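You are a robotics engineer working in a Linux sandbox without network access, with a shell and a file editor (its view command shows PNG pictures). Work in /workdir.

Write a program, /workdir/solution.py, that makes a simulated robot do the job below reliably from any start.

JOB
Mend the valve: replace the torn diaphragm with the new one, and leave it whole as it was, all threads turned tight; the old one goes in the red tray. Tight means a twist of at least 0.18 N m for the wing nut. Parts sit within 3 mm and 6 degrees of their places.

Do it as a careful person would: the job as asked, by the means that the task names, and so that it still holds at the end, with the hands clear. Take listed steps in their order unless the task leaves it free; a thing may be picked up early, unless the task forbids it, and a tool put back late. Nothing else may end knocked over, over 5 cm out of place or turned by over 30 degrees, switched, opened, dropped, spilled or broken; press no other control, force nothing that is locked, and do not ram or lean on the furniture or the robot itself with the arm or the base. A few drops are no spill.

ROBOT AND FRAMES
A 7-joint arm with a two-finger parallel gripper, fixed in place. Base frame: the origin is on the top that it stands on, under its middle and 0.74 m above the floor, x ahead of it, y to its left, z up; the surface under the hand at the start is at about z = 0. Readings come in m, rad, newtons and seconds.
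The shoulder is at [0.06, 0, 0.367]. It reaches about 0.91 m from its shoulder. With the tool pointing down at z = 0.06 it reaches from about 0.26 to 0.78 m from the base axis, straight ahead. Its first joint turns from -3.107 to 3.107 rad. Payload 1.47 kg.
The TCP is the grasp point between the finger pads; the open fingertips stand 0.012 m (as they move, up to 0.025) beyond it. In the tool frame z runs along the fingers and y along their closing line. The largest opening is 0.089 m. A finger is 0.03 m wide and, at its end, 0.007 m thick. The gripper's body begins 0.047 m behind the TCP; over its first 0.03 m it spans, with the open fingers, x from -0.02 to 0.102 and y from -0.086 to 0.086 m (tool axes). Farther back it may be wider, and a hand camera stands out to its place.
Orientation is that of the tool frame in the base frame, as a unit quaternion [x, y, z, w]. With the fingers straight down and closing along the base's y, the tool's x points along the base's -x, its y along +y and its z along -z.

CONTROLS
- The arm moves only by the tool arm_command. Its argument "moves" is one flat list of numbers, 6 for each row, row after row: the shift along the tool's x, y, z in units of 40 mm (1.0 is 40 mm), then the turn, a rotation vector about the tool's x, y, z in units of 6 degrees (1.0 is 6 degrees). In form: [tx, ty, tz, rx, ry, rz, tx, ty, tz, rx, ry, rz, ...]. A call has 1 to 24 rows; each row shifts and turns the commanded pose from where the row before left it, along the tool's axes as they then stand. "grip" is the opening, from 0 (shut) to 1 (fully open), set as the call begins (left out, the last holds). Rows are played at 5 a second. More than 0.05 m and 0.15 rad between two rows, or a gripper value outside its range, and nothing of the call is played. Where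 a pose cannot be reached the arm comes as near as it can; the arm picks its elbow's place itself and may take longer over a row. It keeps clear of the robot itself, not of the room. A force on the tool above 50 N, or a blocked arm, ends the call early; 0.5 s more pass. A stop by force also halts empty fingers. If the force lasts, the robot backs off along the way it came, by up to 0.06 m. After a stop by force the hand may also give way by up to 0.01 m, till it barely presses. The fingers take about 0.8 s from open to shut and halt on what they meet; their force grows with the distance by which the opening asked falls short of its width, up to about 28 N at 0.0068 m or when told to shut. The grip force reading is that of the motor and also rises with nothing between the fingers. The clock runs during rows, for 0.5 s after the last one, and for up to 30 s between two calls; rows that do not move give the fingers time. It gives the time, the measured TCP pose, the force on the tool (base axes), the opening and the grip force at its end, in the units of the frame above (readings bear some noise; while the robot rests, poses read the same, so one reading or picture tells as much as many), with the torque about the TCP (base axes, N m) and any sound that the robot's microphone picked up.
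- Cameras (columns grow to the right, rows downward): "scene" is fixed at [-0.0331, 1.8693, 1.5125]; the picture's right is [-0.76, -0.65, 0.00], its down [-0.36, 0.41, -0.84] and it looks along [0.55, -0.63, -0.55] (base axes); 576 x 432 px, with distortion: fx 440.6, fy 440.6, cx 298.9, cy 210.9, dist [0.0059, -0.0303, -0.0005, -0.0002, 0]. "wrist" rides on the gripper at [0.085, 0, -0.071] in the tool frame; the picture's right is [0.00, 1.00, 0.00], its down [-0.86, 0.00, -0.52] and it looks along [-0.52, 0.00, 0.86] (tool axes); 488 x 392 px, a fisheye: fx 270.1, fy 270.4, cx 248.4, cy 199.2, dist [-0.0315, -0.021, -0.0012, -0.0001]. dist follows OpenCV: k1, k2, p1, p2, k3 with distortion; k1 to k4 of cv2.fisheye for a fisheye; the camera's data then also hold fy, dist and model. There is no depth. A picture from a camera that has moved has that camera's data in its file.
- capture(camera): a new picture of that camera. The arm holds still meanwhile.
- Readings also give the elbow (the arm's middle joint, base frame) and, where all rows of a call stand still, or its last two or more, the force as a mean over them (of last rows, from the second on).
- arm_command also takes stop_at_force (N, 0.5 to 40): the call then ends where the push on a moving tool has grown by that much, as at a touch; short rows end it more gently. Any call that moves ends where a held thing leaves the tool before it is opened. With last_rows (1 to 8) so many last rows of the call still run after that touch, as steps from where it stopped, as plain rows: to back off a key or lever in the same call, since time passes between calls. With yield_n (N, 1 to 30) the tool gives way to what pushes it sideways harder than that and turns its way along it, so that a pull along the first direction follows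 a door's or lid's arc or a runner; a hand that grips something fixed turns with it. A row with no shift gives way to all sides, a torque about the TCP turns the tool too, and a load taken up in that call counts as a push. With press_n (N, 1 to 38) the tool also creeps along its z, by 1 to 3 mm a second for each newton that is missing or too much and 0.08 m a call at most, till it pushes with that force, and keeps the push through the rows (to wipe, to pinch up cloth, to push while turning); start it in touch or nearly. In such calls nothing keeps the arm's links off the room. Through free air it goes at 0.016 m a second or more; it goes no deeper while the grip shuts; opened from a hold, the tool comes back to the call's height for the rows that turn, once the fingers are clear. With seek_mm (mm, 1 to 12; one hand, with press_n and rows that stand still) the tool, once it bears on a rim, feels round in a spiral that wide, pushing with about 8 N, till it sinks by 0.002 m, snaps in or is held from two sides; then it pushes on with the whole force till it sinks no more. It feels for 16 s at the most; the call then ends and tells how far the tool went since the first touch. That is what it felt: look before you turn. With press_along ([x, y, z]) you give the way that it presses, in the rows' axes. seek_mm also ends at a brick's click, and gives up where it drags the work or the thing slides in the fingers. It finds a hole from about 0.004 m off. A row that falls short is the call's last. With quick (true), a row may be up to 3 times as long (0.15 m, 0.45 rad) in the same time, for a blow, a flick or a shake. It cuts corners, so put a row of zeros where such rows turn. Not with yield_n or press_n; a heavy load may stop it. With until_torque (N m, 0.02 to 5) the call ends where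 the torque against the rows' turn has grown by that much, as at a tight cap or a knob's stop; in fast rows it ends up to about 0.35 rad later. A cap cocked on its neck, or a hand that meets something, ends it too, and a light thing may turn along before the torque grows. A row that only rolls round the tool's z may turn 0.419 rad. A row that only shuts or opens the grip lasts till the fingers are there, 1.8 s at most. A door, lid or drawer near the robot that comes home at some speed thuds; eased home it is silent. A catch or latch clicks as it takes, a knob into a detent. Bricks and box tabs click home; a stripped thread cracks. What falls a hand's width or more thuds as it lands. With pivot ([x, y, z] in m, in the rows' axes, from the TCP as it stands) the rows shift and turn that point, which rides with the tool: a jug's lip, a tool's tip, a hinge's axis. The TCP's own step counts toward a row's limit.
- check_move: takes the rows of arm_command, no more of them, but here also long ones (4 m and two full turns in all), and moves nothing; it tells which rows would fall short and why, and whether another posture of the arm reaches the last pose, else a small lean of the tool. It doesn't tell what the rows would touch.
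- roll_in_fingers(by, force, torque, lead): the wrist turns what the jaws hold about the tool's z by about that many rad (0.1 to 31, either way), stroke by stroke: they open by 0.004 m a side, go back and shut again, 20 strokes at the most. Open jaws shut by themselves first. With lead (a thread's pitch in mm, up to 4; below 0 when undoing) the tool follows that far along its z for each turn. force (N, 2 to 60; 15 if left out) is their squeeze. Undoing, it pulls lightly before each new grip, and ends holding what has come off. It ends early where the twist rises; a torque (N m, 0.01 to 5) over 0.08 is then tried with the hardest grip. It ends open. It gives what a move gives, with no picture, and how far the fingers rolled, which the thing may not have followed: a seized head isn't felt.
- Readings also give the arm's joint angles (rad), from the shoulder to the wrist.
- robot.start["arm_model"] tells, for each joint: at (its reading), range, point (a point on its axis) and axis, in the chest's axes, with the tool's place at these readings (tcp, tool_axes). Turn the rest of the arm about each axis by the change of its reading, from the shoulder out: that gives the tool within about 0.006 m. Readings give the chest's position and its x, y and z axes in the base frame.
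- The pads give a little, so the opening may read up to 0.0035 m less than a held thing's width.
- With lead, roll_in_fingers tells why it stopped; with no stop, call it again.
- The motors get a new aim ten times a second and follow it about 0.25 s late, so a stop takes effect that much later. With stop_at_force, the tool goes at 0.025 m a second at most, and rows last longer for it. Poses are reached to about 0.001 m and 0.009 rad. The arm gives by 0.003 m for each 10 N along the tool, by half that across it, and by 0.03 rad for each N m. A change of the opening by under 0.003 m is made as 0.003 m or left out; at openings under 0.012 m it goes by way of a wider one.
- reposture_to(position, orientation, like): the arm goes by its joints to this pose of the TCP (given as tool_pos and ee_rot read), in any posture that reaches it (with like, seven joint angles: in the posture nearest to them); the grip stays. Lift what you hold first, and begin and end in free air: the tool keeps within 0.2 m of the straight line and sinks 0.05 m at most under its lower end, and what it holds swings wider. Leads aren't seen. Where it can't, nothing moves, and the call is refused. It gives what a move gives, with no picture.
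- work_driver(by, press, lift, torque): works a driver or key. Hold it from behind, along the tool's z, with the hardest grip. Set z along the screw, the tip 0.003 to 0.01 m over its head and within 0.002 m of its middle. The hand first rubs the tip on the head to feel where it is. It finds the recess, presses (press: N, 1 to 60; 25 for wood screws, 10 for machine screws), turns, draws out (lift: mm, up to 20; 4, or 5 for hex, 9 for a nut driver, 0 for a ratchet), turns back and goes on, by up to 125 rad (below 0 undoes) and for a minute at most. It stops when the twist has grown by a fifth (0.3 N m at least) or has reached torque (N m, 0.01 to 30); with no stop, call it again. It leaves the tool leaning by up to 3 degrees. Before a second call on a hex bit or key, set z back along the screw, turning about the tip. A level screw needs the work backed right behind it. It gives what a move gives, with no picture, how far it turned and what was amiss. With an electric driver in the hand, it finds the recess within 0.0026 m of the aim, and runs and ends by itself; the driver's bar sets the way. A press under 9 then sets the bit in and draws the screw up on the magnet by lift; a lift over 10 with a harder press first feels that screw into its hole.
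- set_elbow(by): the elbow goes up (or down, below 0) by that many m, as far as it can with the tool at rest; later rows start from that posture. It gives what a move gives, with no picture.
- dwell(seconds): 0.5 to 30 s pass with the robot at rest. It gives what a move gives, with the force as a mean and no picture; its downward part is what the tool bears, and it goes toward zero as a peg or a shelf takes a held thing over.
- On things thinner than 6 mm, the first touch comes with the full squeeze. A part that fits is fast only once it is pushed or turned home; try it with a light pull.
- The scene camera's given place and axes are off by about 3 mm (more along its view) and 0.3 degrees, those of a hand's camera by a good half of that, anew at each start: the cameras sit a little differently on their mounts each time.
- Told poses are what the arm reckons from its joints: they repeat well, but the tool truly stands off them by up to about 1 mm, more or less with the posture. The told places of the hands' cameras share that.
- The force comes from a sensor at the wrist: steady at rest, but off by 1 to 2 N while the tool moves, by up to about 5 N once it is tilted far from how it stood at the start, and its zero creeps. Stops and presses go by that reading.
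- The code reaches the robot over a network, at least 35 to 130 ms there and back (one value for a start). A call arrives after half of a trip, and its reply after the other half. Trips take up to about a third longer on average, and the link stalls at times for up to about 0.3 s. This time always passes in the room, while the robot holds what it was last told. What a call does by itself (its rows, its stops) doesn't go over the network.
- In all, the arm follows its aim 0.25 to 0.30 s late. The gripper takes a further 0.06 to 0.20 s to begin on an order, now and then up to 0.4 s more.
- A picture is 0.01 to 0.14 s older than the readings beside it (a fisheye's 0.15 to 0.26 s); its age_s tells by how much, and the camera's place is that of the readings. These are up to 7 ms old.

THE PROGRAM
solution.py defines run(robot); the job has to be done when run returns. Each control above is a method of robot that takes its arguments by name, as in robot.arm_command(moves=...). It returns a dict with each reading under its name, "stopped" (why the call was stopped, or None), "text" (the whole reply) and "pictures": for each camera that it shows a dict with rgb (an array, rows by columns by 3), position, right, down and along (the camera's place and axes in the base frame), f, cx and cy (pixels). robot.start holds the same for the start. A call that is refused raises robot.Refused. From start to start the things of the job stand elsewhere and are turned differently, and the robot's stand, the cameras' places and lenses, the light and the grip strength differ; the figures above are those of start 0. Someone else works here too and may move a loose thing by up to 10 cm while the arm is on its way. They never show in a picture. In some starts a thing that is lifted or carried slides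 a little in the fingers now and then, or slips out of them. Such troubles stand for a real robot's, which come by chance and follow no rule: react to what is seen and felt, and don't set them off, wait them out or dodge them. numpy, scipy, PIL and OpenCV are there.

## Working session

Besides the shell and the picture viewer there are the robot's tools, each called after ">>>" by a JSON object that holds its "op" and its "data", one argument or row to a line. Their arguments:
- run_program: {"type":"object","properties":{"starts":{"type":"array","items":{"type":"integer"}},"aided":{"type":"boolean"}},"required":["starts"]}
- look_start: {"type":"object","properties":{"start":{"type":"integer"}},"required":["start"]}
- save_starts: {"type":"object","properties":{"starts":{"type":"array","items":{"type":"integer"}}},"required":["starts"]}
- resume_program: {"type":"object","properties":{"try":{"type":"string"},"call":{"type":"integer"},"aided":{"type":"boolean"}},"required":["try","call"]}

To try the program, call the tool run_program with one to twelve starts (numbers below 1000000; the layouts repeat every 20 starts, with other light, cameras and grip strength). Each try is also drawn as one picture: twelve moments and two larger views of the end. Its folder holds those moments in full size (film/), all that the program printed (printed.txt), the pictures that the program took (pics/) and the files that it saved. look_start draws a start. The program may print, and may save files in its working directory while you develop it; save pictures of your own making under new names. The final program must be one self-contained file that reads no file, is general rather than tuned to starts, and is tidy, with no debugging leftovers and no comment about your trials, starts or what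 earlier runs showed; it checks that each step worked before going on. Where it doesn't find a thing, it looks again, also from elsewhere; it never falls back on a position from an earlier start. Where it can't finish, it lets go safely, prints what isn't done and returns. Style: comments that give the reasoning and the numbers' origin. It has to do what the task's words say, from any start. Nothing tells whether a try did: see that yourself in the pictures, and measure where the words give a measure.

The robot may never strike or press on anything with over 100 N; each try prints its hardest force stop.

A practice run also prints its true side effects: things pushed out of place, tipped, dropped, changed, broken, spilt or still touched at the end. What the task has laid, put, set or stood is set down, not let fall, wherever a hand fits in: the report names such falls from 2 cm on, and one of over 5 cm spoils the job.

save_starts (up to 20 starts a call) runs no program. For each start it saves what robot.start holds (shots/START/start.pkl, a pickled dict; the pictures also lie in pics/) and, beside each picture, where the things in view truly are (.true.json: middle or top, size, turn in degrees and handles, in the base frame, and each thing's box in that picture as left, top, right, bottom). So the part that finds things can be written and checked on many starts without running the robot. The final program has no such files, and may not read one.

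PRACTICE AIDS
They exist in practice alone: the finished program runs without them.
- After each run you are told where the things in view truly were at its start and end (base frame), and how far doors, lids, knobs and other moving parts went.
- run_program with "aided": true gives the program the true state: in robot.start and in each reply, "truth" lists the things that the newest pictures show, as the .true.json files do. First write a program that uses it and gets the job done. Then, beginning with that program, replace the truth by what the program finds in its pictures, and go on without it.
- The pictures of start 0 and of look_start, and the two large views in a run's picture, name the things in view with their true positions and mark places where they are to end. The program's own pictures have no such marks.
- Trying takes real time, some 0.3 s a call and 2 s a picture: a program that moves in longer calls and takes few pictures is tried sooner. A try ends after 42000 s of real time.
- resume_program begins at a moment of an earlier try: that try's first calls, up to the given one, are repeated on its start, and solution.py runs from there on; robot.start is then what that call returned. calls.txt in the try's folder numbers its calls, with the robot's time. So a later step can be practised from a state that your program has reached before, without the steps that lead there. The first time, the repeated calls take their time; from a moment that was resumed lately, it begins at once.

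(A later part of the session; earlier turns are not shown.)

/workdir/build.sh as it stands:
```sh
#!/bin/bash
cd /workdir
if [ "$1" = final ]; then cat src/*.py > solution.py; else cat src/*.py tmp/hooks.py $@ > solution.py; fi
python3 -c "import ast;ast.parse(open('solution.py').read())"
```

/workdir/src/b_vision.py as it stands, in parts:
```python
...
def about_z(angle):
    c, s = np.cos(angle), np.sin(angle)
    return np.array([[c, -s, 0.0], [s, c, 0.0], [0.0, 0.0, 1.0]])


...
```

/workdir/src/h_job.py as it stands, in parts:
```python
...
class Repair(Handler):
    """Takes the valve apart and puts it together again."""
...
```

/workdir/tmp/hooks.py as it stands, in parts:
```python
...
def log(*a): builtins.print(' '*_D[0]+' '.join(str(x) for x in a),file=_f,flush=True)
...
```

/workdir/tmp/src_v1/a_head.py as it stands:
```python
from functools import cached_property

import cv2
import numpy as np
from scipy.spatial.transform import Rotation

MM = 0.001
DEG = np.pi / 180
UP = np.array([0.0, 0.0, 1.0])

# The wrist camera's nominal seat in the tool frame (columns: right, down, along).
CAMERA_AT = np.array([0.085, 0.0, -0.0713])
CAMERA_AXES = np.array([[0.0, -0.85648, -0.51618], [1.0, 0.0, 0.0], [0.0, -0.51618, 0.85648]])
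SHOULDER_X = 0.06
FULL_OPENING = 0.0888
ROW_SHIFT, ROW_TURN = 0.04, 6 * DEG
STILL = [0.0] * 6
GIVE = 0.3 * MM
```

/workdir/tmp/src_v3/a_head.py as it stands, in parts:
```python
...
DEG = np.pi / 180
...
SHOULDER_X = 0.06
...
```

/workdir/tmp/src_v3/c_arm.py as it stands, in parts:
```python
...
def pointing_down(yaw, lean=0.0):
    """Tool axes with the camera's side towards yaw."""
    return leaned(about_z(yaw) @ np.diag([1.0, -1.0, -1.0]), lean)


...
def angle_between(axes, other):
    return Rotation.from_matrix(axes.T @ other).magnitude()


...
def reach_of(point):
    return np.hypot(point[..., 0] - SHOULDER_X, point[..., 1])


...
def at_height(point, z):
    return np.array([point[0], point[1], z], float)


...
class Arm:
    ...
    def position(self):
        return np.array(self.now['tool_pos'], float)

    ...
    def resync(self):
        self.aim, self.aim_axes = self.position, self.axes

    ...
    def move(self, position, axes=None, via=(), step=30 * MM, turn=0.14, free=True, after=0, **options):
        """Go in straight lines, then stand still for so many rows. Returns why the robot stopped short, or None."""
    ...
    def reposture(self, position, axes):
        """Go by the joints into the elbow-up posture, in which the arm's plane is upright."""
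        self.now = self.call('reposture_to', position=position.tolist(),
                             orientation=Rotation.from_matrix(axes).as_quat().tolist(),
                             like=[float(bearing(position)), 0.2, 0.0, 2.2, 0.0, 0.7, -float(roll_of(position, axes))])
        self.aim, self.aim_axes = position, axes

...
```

```bash
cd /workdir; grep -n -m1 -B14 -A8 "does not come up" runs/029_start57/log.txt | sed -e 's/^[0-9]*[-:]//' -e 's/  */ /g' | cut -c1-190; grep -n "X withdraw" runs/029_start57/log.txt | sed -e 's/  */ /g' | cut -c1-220
```

```text
c47 X set_down(coil:hand, bench) the coil has slipped out of the fingers | p [383.5 56.1 82.4] yaw -1 lean 0 F [ 0.2 -0.4 0. ] Mz 0.00 gap 0.0 q [-0.4 0.2 0.5 2.7 -0.4 0.2 0.5]
PRINT Setback: the coil has slipped out of the fingers.
92s c47 > get_clear()
c53 p11 reposture() -> p [404.3 59.3 339.4] yaw 10 lean -0 F [ 0.1 -0.1 0.1] Mz 0.00 gap 36.0 
103s c53 > find_part(coil:lost)
 c59 p14 search_part(coil:lost) -> True at [457.6 21.9 16.8] tilt 90 TRUE-est [0.8 1.5 0.2] tilt 90/90 yaw -89 cpu 29.4
117s c59 > pick_up(coil:loose)
 part p15 coil True [ 0.2 -0.3] 0.3 agree 0.54 TRUE-est [0.5 1.9 0.2] tilt 90/90 yaw -90
 hold pinch 1 offset [38.1 -0. 26.9] opening 54 righting 100
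 c64 p15 approach(coil:lost) -> p [416.6 31.8 34.7] yaw -2 lean 9 F [0.1 0. 0.1] Mz 0.00 gap 53.6 
 c65 p15 close_on(coil:lost) -> p [416.8 31.8 34.8] yaw -2 lean 9 F [ 0.2 -0.1 0.3] Mz 0.00 gap 33.6 
 c67 p15 lift(coil:lost) -> p [414.9 36.1 45.9] yaw -2 lean 9 F [ 0.1 -0.2 -0.8] Mz 0.01 gap 33.6 
163s c67 > set_down(coil:hand, bench)
 c73 p15 let_go(coil:hand) -> p [312.6 119.7 41.9] yaw -47 lean 65 F [0.1 0. 0.4] Mz 0.04 gap 54.4 
PRINT Setback: the hand does not come up.
178s c74 > get_clear()
PRINT Setback: the hand does not come up.
182s c78 > get_clear()
PRINT Setback: the hand does not come up.
186s c82 > get_clear()
PRINT Setback: the hand does not come up.
190s c86 > get_clear()
PRINT Setback: the hand does not come up.
154:c311 X withdraw() a move fell short (out of reach) | p [312.1 119.4 103.7] yaw -48 lean 65 F [0.1 0.2 0.5] Mz 0.00 gap 54.4 q [-0.4 1.8 1.3 2.6 -2. 2.7 3.1]
```

```bash
cd /workdir && grep -m1 -A40 "DROP cap" runs/029_start41/log.txt | grep -v "PRINT\|> get_clear" | sed -e 's/(the readings.*one)//' -e 's/  */ /g' -e 's/ F \[[^]]*\] Mz [^ ]*//' | cut -c1-170
```

```text
 DROP cap off 1/13 at [-14.2 -1.1 154.1]
c32 X set_down(cap:hand, bench) the cap has slipped out of the fingers | p [ 407.3 -120.1 154.1] yaw -78 lean 0 gap 0.0 q [-0.5 0. 0.1 2.6 -0. 0.5 1. ]
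61s c35 > find_part(cap:lost)
 c42 p12 search_part(cap:lost) -> False at [ 407.3 -119.7 127.7] tilt 0 TRUE-est [ 746.7 902.7 -861.5] tilt 90/0 yaw -163 cpu 19.3
 c42 p12 search_part(cap:lost) -> False at [ 407.3 -119.7 127.7] tilt 0 TRUE-est [ 746.7 902.7 -861.5] tilt 90/0 yaw -163 cpu 43.8
 c49 p15 search_part(cap:lost) -> False at [ 407.3 -119.7 127.7] tilt 0 TRUE-est [ 746.7 902.7 -861.5] tilt 90/0 yaw -163 
 c49 p15 search_part(cap:lost) -> False at [ 407.3 -119.7 127.7] tilt 0 TRUE-est [ 746.7 902.7 -861.5] tilt 90/0 yaw -163 cpu 30.1
 c56 p18 search_part(cap:lost) -> False at [ 407.3 -119.7 127.7] tilt 0 TRUE-est [ 746.7 902.7 -861.5] tilt 90/0 yaw -163 
 c56 p18 search_part(cap:lost) -> False at [ 407.3 -119.7 127.7] tilt 0 TRUE-est [ 746.7 902.7 -861.5] tilt 90/0 yaw -163 cpu 23.7
 c63 p21 search_part(cap:lost) -> False at [ 407.3 -119.7 127.7] tilt 0 TRUE-est [ 746.7 902.7 -861.5] tilt 90/0 yaw -163 
 c63 p21 search_part(cap:lost) -> False at [ 407.3 -119.7 127.7] tilt 0 TRUE-est [ 746.7 902.7 -861.5] tilt 90/0 yaw -163 cpu 25.3
 c70 p24 search_part(cap:lost) -> False at [ 407.3 -119.7 127.7] tilt 0 TRUE-est [ 746.7 902.7 -861.5] tilt 90/0 yaw -163 
 c70 p24 search_part(cap:lost) -> False at [ 407.3 -119.7 127.7] tilt 0 TRUE-est [ 746.7 902.7 -861.5] tilt 90/0 yaw -163 cpu 31.2
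 c77 p27 search_part(cap:lost) -> False at [ 407.3 -119.7 127.7] tilt 0 TRUE-est [ 746.7 902.7 -861.5] tilt 90/0 yaw -163 
 c77 p27 search_part(cap:lost) -> False at [ 407.3 -119.7 127.7] tilt 0 TRUE-est [ 746.7 902.7 -861.5] tilt 90/0 yaw -163 cpu 33.1
 c84 p30 search_part(cap:lost) -> False at [ 407.3 -119.7 127.7] tilt 0 TRUE-est [ 746.7 902.7 -861.5] tilt 90/0 yaw -163 
 c84 p30 search_part(cap:lost) -> False at [ 407.3 -119.7 127.7] tilt 0 TRUE-est [ 746.7 902.7 -861.5] tilt 90/0 yaw -163 cpu 32.7
 c87 p30 reposture() -> p [ 461.2 -288.9 340. ] yaw -36 lean -0 gap 88.9 
 c93 p33 search_part(cap:lost) -> False at [ 407.3 -119.7 127.7] tilt 0 TRUE-est [ 746.7 902.7 -861.5] tilt 90/0 yaw -163 
 c93 p33 search_part(cap:lost) -> False at [ 407.3 -119.7 127.7] tilt 0 TRUE-est [ 746.7 902.7 -861.5] tilt 90/0 yaw -163 cpu 32.4
 c100 p36 search_part(cap:lost) -> False at [ 407.3 -119.7 127.7] tilt 0 TRUE-est [ 746.7 902.7 -861.5] tilt 90/0 yaw -163 
 c100 p36 search_part(cap:lost) -> False at [ 407.3 -119.7 127.7] tilt 0 TRUE-est [ 746.7 902.7 -861.5] tilt 90/0 yaw -163 cpu 30.6
 c107 p39 search_part(cap:lost) -> False at [ 407.3 -119.7 127.7] tilt 0 TRUE-est [ 746.7 902.7 -861.5] tilt 90/0 yaw -163 
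 c107 p39 search_part(cap:lost) -> False at [ 407.3 -119.7 127.7] tilt 0 TRUE-est [ 746.7 902.7 -861.5] tilt 90/0 yaw -163 cpu 26.2
 c114 p42 search_part(cap:lost) -> False at [ 407.3 -119.7 127.7] tilt 0 TRUE-est [ 746.7 902.7 -861.5] tilt 90/0 yaw -163 
 c114 p42 search_part(cap:lost) -> False at [ 407.3 -119.7 127.7] tilt 0 TRUE-est [ 746.7 902.7 -861.5] tilt 90/0 yaw -163 cpu 27.6
 c121 p45 search_part(cap:lost) -> False at [ 407.3 -119.7 127.7] tilt 0 TRUE-est [ 746.7 902.7 -861.5] tilt 90/0 yaw -163 
 c121 p45 search_part(cap:lost) -> False at [ 407.3 -119.7 127.7] tilt 0 TRUE-est [ 746.7 902.7 -861.5] tilt 90/0 yaw -163 cpu 29.1
 c128 p48 search_part(cap:lost) -> False at [ 407.3 -119.7 127.7] tilt 0 TRUE-est [ 746.7 902.7 -861.5] tilt 90/0 yaw -163 
 c128 p48 search_part(cap:lost) -> False at [ 407.3 -119.7 127.7] tilt 0 TRUE-est [ 746.7 902.7 -861.5] tilt 90/0 yaw -163 cpu 29.1
 c134 p51 search_part(cap:lost) -> False at [ 407.3 -119.7 127.7] tilt 0 TRUE-est [ 746.7 902.7 -861.5] tilt 90/0 yaw -163 
 c134 p51 search_part(cap:lost) -> False at [ 407.3 -119.7 127.7] tilt 0 TRUE-est [ 746.7 902.7 -861.5] tilt 90/0 yaw -163 cpu 30.6
 c141 p54 search_part(cap:lost) -> True at [ 338.5 -473.1 15.8] tilt 90 TRUE-est [ 815.6 1261.8 -743.8] tilt 90/90 yaw 30 cpu 15.1
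c144 p54 reposture() -> p [ 208.8 -407.4 339.4] yaw -70 lean 0 gap 88.9 
740s c144 > pick_up(cap:loose)
 ! c146 745.1 stopped in row 17: the force on the tool passed its limit at 50 N (the readings are from after the stop); the commanded pose is now the measured one 
c146 X pick_up(cap:loose) a move fell short (stopped in row 17: the force on the tool passed its limit at 50 N | p [ 339.5 -504.3 183. ] yaw -91 lean -8 gap 43.9 q [-1.1 
```

```bash
cd /workdir && cat > tmp/x_post.py <<'E'

# ---- experiment: postures after leaned approaches
def _run(robot):
    job=Repair(robot); arm=job.arm
    B=22*DEG
    def P(r,z): return about_z(B)[:,0]*r+[SHOULDER_X,0,z]
    def q(): return ' '.join('%4.1f'%a for a in arm.now['joint angles'])
    arm.move(at_height(arm.aim,0.36),opening=0.03)
    for r in (0.36,0.52):
      for roll,lean in ((0,65),(30,65),(60,65),(90,65),(120,65),(60,30),(100,30),(140,30),(60,-35),(110,-35),(150,-35)):
        if reach_of(P(r,0)-0.25*pointing_down(B+roll*DEG,lean*DEG)[:,2])<0.255: continue
        out='r %.2f roll %3d lean %3d'%(r,roll,lean)
        for mode in ('direct','staged') if lean>0 and roll else ('direct',):
            arm.resync()
            try: arm.reposture(P(0.45,0.34),pointing_down(B))
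            except Trouble as e: log('refused',e)
            arm.move(P(0.45,0.15),step=.045)
            goal=pointing_down(B+roll*DEG,lean*DEG)
            via=[(P(0.52,0.15),pointing_down(B,lean*DEG))] if mode=='staged' else []
            st=arm.move(P(r,0.15),goal,via,step=.035); arm.resync(); miss=np.linalg.norm(arm.position-P(r,0.15))+angle_between(arm.axes,goal)*.1
            out+=' | %s %s elbow z %.2f%s'%(mode,q(),arm.now['elbow'][2],' MISS' if miss>.005 else '')
            arm.move(P(0.45,0.25),pointing_down(B),via,step=.045); arm.resync(); out+=' back q3 %.1f q5 %.1f z %.2f'%(arm.now['joint angles'][2],arm.now['joint angles'][4],arm.position[2])
        log('EXP',out)
E
./build.sh tmp/x_post.py
```

```text
(no output)
```

>>> {"op": "run_program", "data": {
  "starts": [54],
  "aided": true
}}

```text
start 54: the program ran to its end; ended at 368 s after 129 calls; force stops 0; side effects: none; picture: runs/030_start54/film.png
truly, at the start (base frame, m): fill valve body middle [0.357, -0.155, 0.043], turned 130.0 degrees; new diaphragm middle [0.177, -0.127, 0.013], turned 165.0 degrees; valve bonnet middle [0.357, -0.155, 0.079], turned 130.0 degrees; clamp bracket middle [0.357, -0.155, 0.072], turned 130.0 degrees; solenoid coil middle [0.361, -0.152, 0.09], turned 130.0 degrees; wing nut middle [0.384, -0.188, 0.083], turned 130.0 degrees; wing nut middle [0.329, -0.122, 0.083], turned 130.0 degrees; coil cap middle [0.357, -0.155, 0.112], turned 130.0 degrees; scrap top [0.14, -0.265, 0.004], turned 180.0 degrees; red tray middle [0.14, -0.265, 0.013], turned 180.0 degrees; valve leaflet middle [0.385, -0.485, 0.133], turned -179.0 degrees; white spares tray middle [0.177, -0.127, 0.006], turned 165.0 degrees
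truly, at the end (base frame, m): fill valve body middle [0.357, -0.155, 0.043], turned 130.0 degrees; new diaphragm middle [0.177, -0.127, 0.013], turned 165.0 degrees; valve bonnet middle [0.357, -0.155, 0.079], turned 130.0 degrees; clamp bracket middle [0.357, -0.155, 0.072], turned 130.0 degrees; solenoid coil middle [0.361, -0.152, 0.09], turned 130.0 degrees; wing nut middle [0.384, -0.188, 0.083], turned 130.0 degrees; wing nut middle [0.329, -0.122, 0.083], turned 130.0 degrees; coil cap middle [0.357, -0.155, 0.112], turned 130.0 degrees; scrap top [0.14, -0.265, 0.004], turned 180.0 degrees
```

```bash
cd /workdir && d=$(ls -d runs/030*); grep "EXP\|refused\|^ *! " $d/log.txt | cut -c1-200
```

```text
EXP r 0.36 roll  60 lean  65 | direct -0.6  0.3  0.4  2.6  1.4  1.0 -2.9 elbow z 0.63 back q3 1.3 q5 -0.1 z 0.25 | staged -0.0  0.9 -0.3  2.4 -1.6 -1.4 -0.1 elbow z 0.52 back q3 -0.0 q5 -0.0 z 0.25
EXP r 0.36 roll  90 lean  65 | direct -0.4  0.5  0.3  2.3  0.8  1.3 -2.7 elbow z 0.60 back q3 0.8 q5 -0.1 z 0.25 | staged  0.0  1.0 -0.3  1.9 -2.1 -1.5  0.2 elbow z 0.48 back q3 -0.2 q5 0.0 z 0.25
EXP r 0.36 roll 120 lean  65 | direct -0.1  0.7  0.1  1.9  0.5  1.6 -2.8 elbow z 0.57 back q3 0.5 q5 -0.0 z 0.25 | staged  0.0  1.2 -0.1  1.4 -2.5 -1.7  0.3 elbow z 0.43 back q3 -0.3 q5 0.0 z 0.25
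EXP r 0.36 roll  60 lean  30 | direct  0.0 -0.0  0.2  2.7  1.1  0.5 -2.2 elbow z 0.66 back q3 0.5 q5 -0.0 z 0.25 | staged -1.5  0.9  1.4  2.7 -0.9  0.4 -0.7 elbow z 0.55 back q3 0.2 q5 -0.0 z 0.25
EXP r 0.36 roll 100 lean  30 | direct -0.2  0.2  0.4  2.5  0.6  0.8 -2.4 elbow z 0.65 back q3 0.6 q5 -0.0 z 0.25 | staged -1.3  1.1  1.4  2.4 -0.7  0.9 -1.4 elbow z 0.50 back q3 0.1 q5 -0.0 z 0.25
EXP r 0.36 roll 140 lean  30 | direct -0.0  0.3  0.3  2.2  0.2  1.1 -2.7 elbow z 0.63 back q3 0.4 q5 -0.0 z 0.25 | staged -1.0  1.1  1.4  2.2 -0.7  1.3 -2.0 elbow z 0.49 back q3 0.1 q5 -0.0 z 0.25
EXP r 0.36 roll  60 lean -35 | direct  0.5  0.3  0.1  2.3 -0.5  1.1 -0.4 elbow z 0.63 back q3 0.0 q5 -0.0 z 0.25
EXP r 0.36 roll 110 lean -35 | direct  0.5  0.0  0.2  2.6 -1.1  0.7 -0.7 elbow z 0.66 back q3 0.1 q5 0.0 z 0.25
EXP r 0.52 roll   0 lean  65 | direct  0.4  0.8 -0.0  2.5 -0.0 -1.3  0.0 elbow z 0.54 back q3 0.0 q5 0.0 z 0.25
EXP r 0.52 roll  30 lean  65 | direct -0.9  1.2  0.9  2.5 -0.6 -0.6 -0.9 elbow z 0.45 back q3 1.1 q5 -0.1 z 0.25 | staged  0.1  0.8 -0.2  2.3 -0.9 -1.2  0.1 elbow z 0.53 back q3 0.2 q5 -0.0 z 0.25
EXP r 0.52 roll  60 lean  65 | direct -1.2  1.4  1.2  2.3 -0.2  0.3 -1.6 elbow z 0.40 back q3 1.2 q5 -0.1 z 0.25 | staged  0.1  1.0 -0.2  1.7 -1.6 -1.3  0.4 elbow z 0.47 back q3 -0.0 q5 -0.0 z 0.25
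EXP r 0.52 roll  90 lean  65 | direct -0.6  1.0  0.8  1.7  0.4  1.1 -2.2 elbow z 0.50 back q3 0.8 q5 -0.0 z 0.25 | staged -0.0  1.6  0.0  0.5 -2.2 -1.7  1.0 elbow z 0.31 back q3 0.2 q5 0.9 z 0.20
EXP r 0.52 roll 120 lean  65 | direct -0.3  1.2  0.6  1.1  0.2  1.7 -2.3 elbow z 0.43 back q3 0.6 q5 -0.0 z 0.25 | staged  0.6  1.8 -1.8  1.0  2.4  2.7 -2.6 elbow z 0.31 back q3 -1.7 q5 1.0 z 0.25
EXP r 0.52 roll  60 lean  30 | direct -0.4  0.5  0.7  2.2  0.5  0.4 -1.7 elbow z 0.61 back q3 0.3 q5 -0.0 z 0.25 | staged -0.9  0.9  1.1  2.2 -0.6  0.4 -0.9 elbow z 0.53 back q3 0.1 q5 -0.0 z 0.25
EXP r 0.52 roll 100 lean  30 | direct -0.2  0.6  0.5  1.9  0.3  0.9 -2.1 elbow z 0.58 back q3 0.3 q5 -0.0 z 0.25 | staged -0.8  1.1  1.2  1.8 -0.6  1.0 -1.5 elbow z 0.48 back q3 0.1 q5 -0.0 z 0.25
EXP r 0.52 roll 140 lean  30 | direct -0.1  0.8  0.5  1.5 -0.0  1.3 -2.5 elbow z 0.54 back q3 0.3 q5 -0.0 z 0.25 | staged -0.5  1.2  1.2  1.5 -0.7  1.5 -2.1 elbow z 0.45 back q3 0.1 q5 -0.0 z 0.25
EXP r 0.52 roll  60 lean -35 | direct  0.5  0.7  0.0  1.6 -0.5  1.3 -0.6 elbow z 0.56 back q3 0.0 q5 0.0 z 0.25
EXP r 0.52 roll 110 lean -35 | direct  0.5  0.4  0.1  2.1 -1.0  0.8 -1.0 elbow z 0.61 back q3 0.1 q5 -0.0 z 0.25
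EXP r 0.52 roll 150 lean -35 | direct  0.4  0.3 -0.0  2.3 -1.6  0.3 -1.1 elbow z 0.63 back q3 0.1 q5 -0.0 z 0.25
```

```bash
cd /workdir && ls && wc -l src/* && cat build.sh
```

```text
build.sh
pics
runs
shots
solution.py
src
start0
tmp
    21 src/a_head.py
   404 src/b_vision.py
   172 src/c_arm.py
   127 src/d_parts.py
   323 src/e_scene.py
   218 src/f_grips.py
   388 src/g_handling.py
   353 src/h_job.py
  2006 total
#!/bin/bash
cd /workdir
if [ "$1" = final ]; then cat src/*.py > solution.py; else cat src/*.py tmp/hooks.py $@ > solution.py; fi
python3 -c "import ast;ast.parse(open('solution.py').read())"
```

```bash
cd /workdir && cat src/a_head.py src/c_arm.py
```

```text
from collections import Counter
from functools import cached_property, lru_cache
from itertools import islice

import cv2
import numpy as np
from scipy.spatial import cKDTree
from scipy.spatial.transform import Rotation

MM = 0.001
DEG = np.pi / 180
UP = np.array([0.0, 0.0, 1.0])

# The wrist camera's nominal seat in the tool frame (columns: right, down, along).
CAMERA_AT = np.array([0.085, 0.0, -0.0713])
CAMERA_AXES = np.array([[0.0, -0.85648, -0.51618], [1.0, 0.0, 0.0], [0.0, -0.51618, 0.85648]])
SHOULDER_X = 0.06
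FULL_OPENING = 0.0888
ROW_SHIFT, ROW_TURN = 0.04, 6 * DEG
STILL = [0.0] * 6
GIVE = 0.3 * MM


# --------------------------------------------------------------------------
# The arm
# --------------------------------------------------------------------------

class Trouble(Exception):
    """A step that did not work."""


def leaned(axes, lean):
    """Tool axes turned about the closing line; a lean above 0 tips the fingers towards the camera's side."""
    return axes @ Rotation.from_rotvec([0, lean, 0]).as_matrix()


def pointing_down(yaw, lean=0.0):
    """Tool axes with the camera's side towards yaw."""
    return leaned(about_z(yaw) @ np.diag([1.0, -1.0, -1.0]), lean)


def yaw_of(axes):
    return np.arctan2(axes[1, 0], axes[0, 0])


def angle_between(axes, other):
    return Rotation.from_matrix(axes.T @ other).magnitude()


def bearing(point):
    """Direction of a point from the shoulder."""
    return np.arctan2(point[1], point[0] - SHOULDER_X)


def reach_of(point):
    return np.hypot(point[..., 0] - SHOULDER_X, point[..., 1])


def roll_of(position, axes):
    """How far the last joint is from the middle of its range of +-175 degrees."""
    return wrap(yaw_of(axes) - bearing(position))


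def at_height(point, z):
    return np.array([point[0], point[1], z], float)


def level_distance(point, other):
    return np.hypot(point[..., 0] - other[0], point[..., 1] - other[1])


def poses_between(start, start_axes, end, end_axes, step, turn):
    """Poses along a straight line, both ends included, rolling the way that keeps the last joint in its range."""
    roll = bearing(end) + roll_of(end, end_axes) - bearing(start) - roll_of(start, start_axes)
    tilt = Rotation.from_matrix((about_z(roll) @ start_axes).T @ end_axes).as_rotvec()
    count = max(1, int(np.ceil(max(np.linalg.norm(end - start) / step, (abs(roll) + np.linalg.norm(tilt)) / turn))))
    return [(start + (end - start) * t, about_z(roll * t) @ start_axes @ Rotation.from_rotvec(tilt * t).as_matrix())
            for t in np.linspace(0, 1, count + 1)]


def rows_through(poses, step, turn):
    stages = [poses[0]] + [pose for a, b in zip(poses, poses[1:]) for pose in poses_between(*a, *b, step, turn)[1:]]
    return [[*(a.T @ (end - start) / ROW_SHIFT), *(Rotation.from_matrix(a.T @ b).as_rotvec() / ROW_TURN)]
            for (start, a), (end, b) in zip(stages, stages[1:])]


class Arm:
    """Turns poses in the base frame into rows. Rows count from the commanded pose, which the
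    robot doesn't tell, so it is tracked here and pulled towards the measured one in free air."""

    def __init__(self, robot):
        self.robot, self.now = robot, robot.start
        self.aim, self.aim_axes = self.position, self.axes
        self.mount = np.zeros(6)
        self.sounds = ''

    @property
    def position(self):
        return np.array(self.now['tool_pos'], float)

    @property
    def axes(self):
        return Rotation.from_quat(self.now['ee_rot']).as_matrix()

    @property
    def force(self):
        return np.array(self.now.get('mean force', self.now['force']), float)

    @property
    def twist(self):
        """The torque about the vertical; above 0 it resists a clockwise turn."""
        return self.now['moment'][2]

    @property
    def gap(self):
        return self.now['finger_gap']

    def call(self, control, **arguments):
        try:
            reply = getattr(self.robot, control)(**arguments)
        except self.robot.Refused as refusal:
            raise Trouble(f'the robot refused a call: {refusal}')
        self.sounds += str(reply.get('heard', ''))
        return reply

    def play(self, rows, opening=None, **options):
        if opening is not None:
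            options['grip'] = float(np.clip(opening / FULL_OPENING, 0, 1))
        self.now = self.call('arm_command', moves=np.ravel(rows).tolist(), **options)
        return self.now['stopped']

    def rest(self, rows=3, opening=None):
        """Stand still, to let the fingers move or to get the force as a mean."""
        self.play([STILL] * rows, opening)
        return self.force

    def resync(self):
        self.aim, self.aim_axes = self.position, self.axes

    def press(self, force, rows=2, **options):
        """Push down with that force. The commanded pose ends deeper than the tool by what the arm gives."""
        self.play([STILL] * rows, press_n=force, **options)
        self.resync()
        self.aim[2] -= self.now['force'][2] * GIVE

    def move(self, position, axes=None, via=(), step=30 * MM, turn=0.14, free=True, after=0, **options):
        """Go in straight lines, then stand still for so many rows. Returns why the robot stopped short, or None."""
        position = np.array(position, float)
        axes = self.aim_axes if axes is None else axes
        start, start_axes = self.aim, self.aim_axes
        rows = rows_through([(start, start_axes), *via, (position, axes)], step, turn) + [STILL] * after
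        self.aim, self.aim_axes = position, axes
        for part in np.array_split(np.array(rows, float), -(-len(rows) // 24)):
            stopped = self.play(part, **options)
            if stopped:
                # After a touch the commanded pose lies on the row's line, as far as the tool got.
                way = unit(position - start)
                self.aim = start + way * (way @ (self.position - start))
                if via or 'line' not in stopped or angle_between(axes, start_axes) > 0.02:
                    self.resync()
                return stopped
        if free:
            # Poses scatter by up to 1 mm and 0.009 rad; more than that is a drift of the tracked pose.
            miss = self.position - self.aim
            twist = Rotation.from_matrix(self.aim_axes.T @ self.axes).as_rotvec()
            self.aim = self.aim + miss * (1.0 if np.linalg.norm(miss) > 1.8 * MM else 0.3)
            self.aim_axes = self.aim_axes @ Rotation.from_rotvec(
                twist * (1.0 if np.linalg.norm(twist) > 0.012 else 0.3)).as_matrix()
        return None

    def settle(self, position, axes, within):
        """Step on until the measured place is that near, sideways, to the wanted one."""
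        for _ in range(4):
            if level_distance(self.position, position) < within and abs(self.position[2] - position[2]) < 0.8 * MM:
                break
            self.aim = self.aim + 0.6 * (self.position - self.aim)
            self.move(position, axes, free=False, after=1)

    def reaches(self, *poses):
        """Whether straight lines through these poses are in reach from here."""
        rows = rows_through([(self.aim, self.aim_axes), *poses], step=0.15, turn=0.8)
        return 'every row is in reach' in self.call('check_move', moves=np.ravel(rows).tolist())['text']

    def reposture(self, position, axes):
        """Go by the joints into the elbow-up posture, in which the arm's plane is upright."""
        self.now = self.call('reposture_to', position=position.tolist(),
                             orientation=Rotation.from_matrix(axes).as_quat().tolist(),
                             like=[float(bearing(position)), 0.2, 0.0, 2.2, 0.0, 0.7, -float(roll_of(position, axes))])
        self.aim, self.aim_axes = position, axes

    def look(self):
        self.now = {**self.now, **self.call('capture', camera='wrist')}
        return View(self.now['pictures']['wrist'], self.gap, self.mount)
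```

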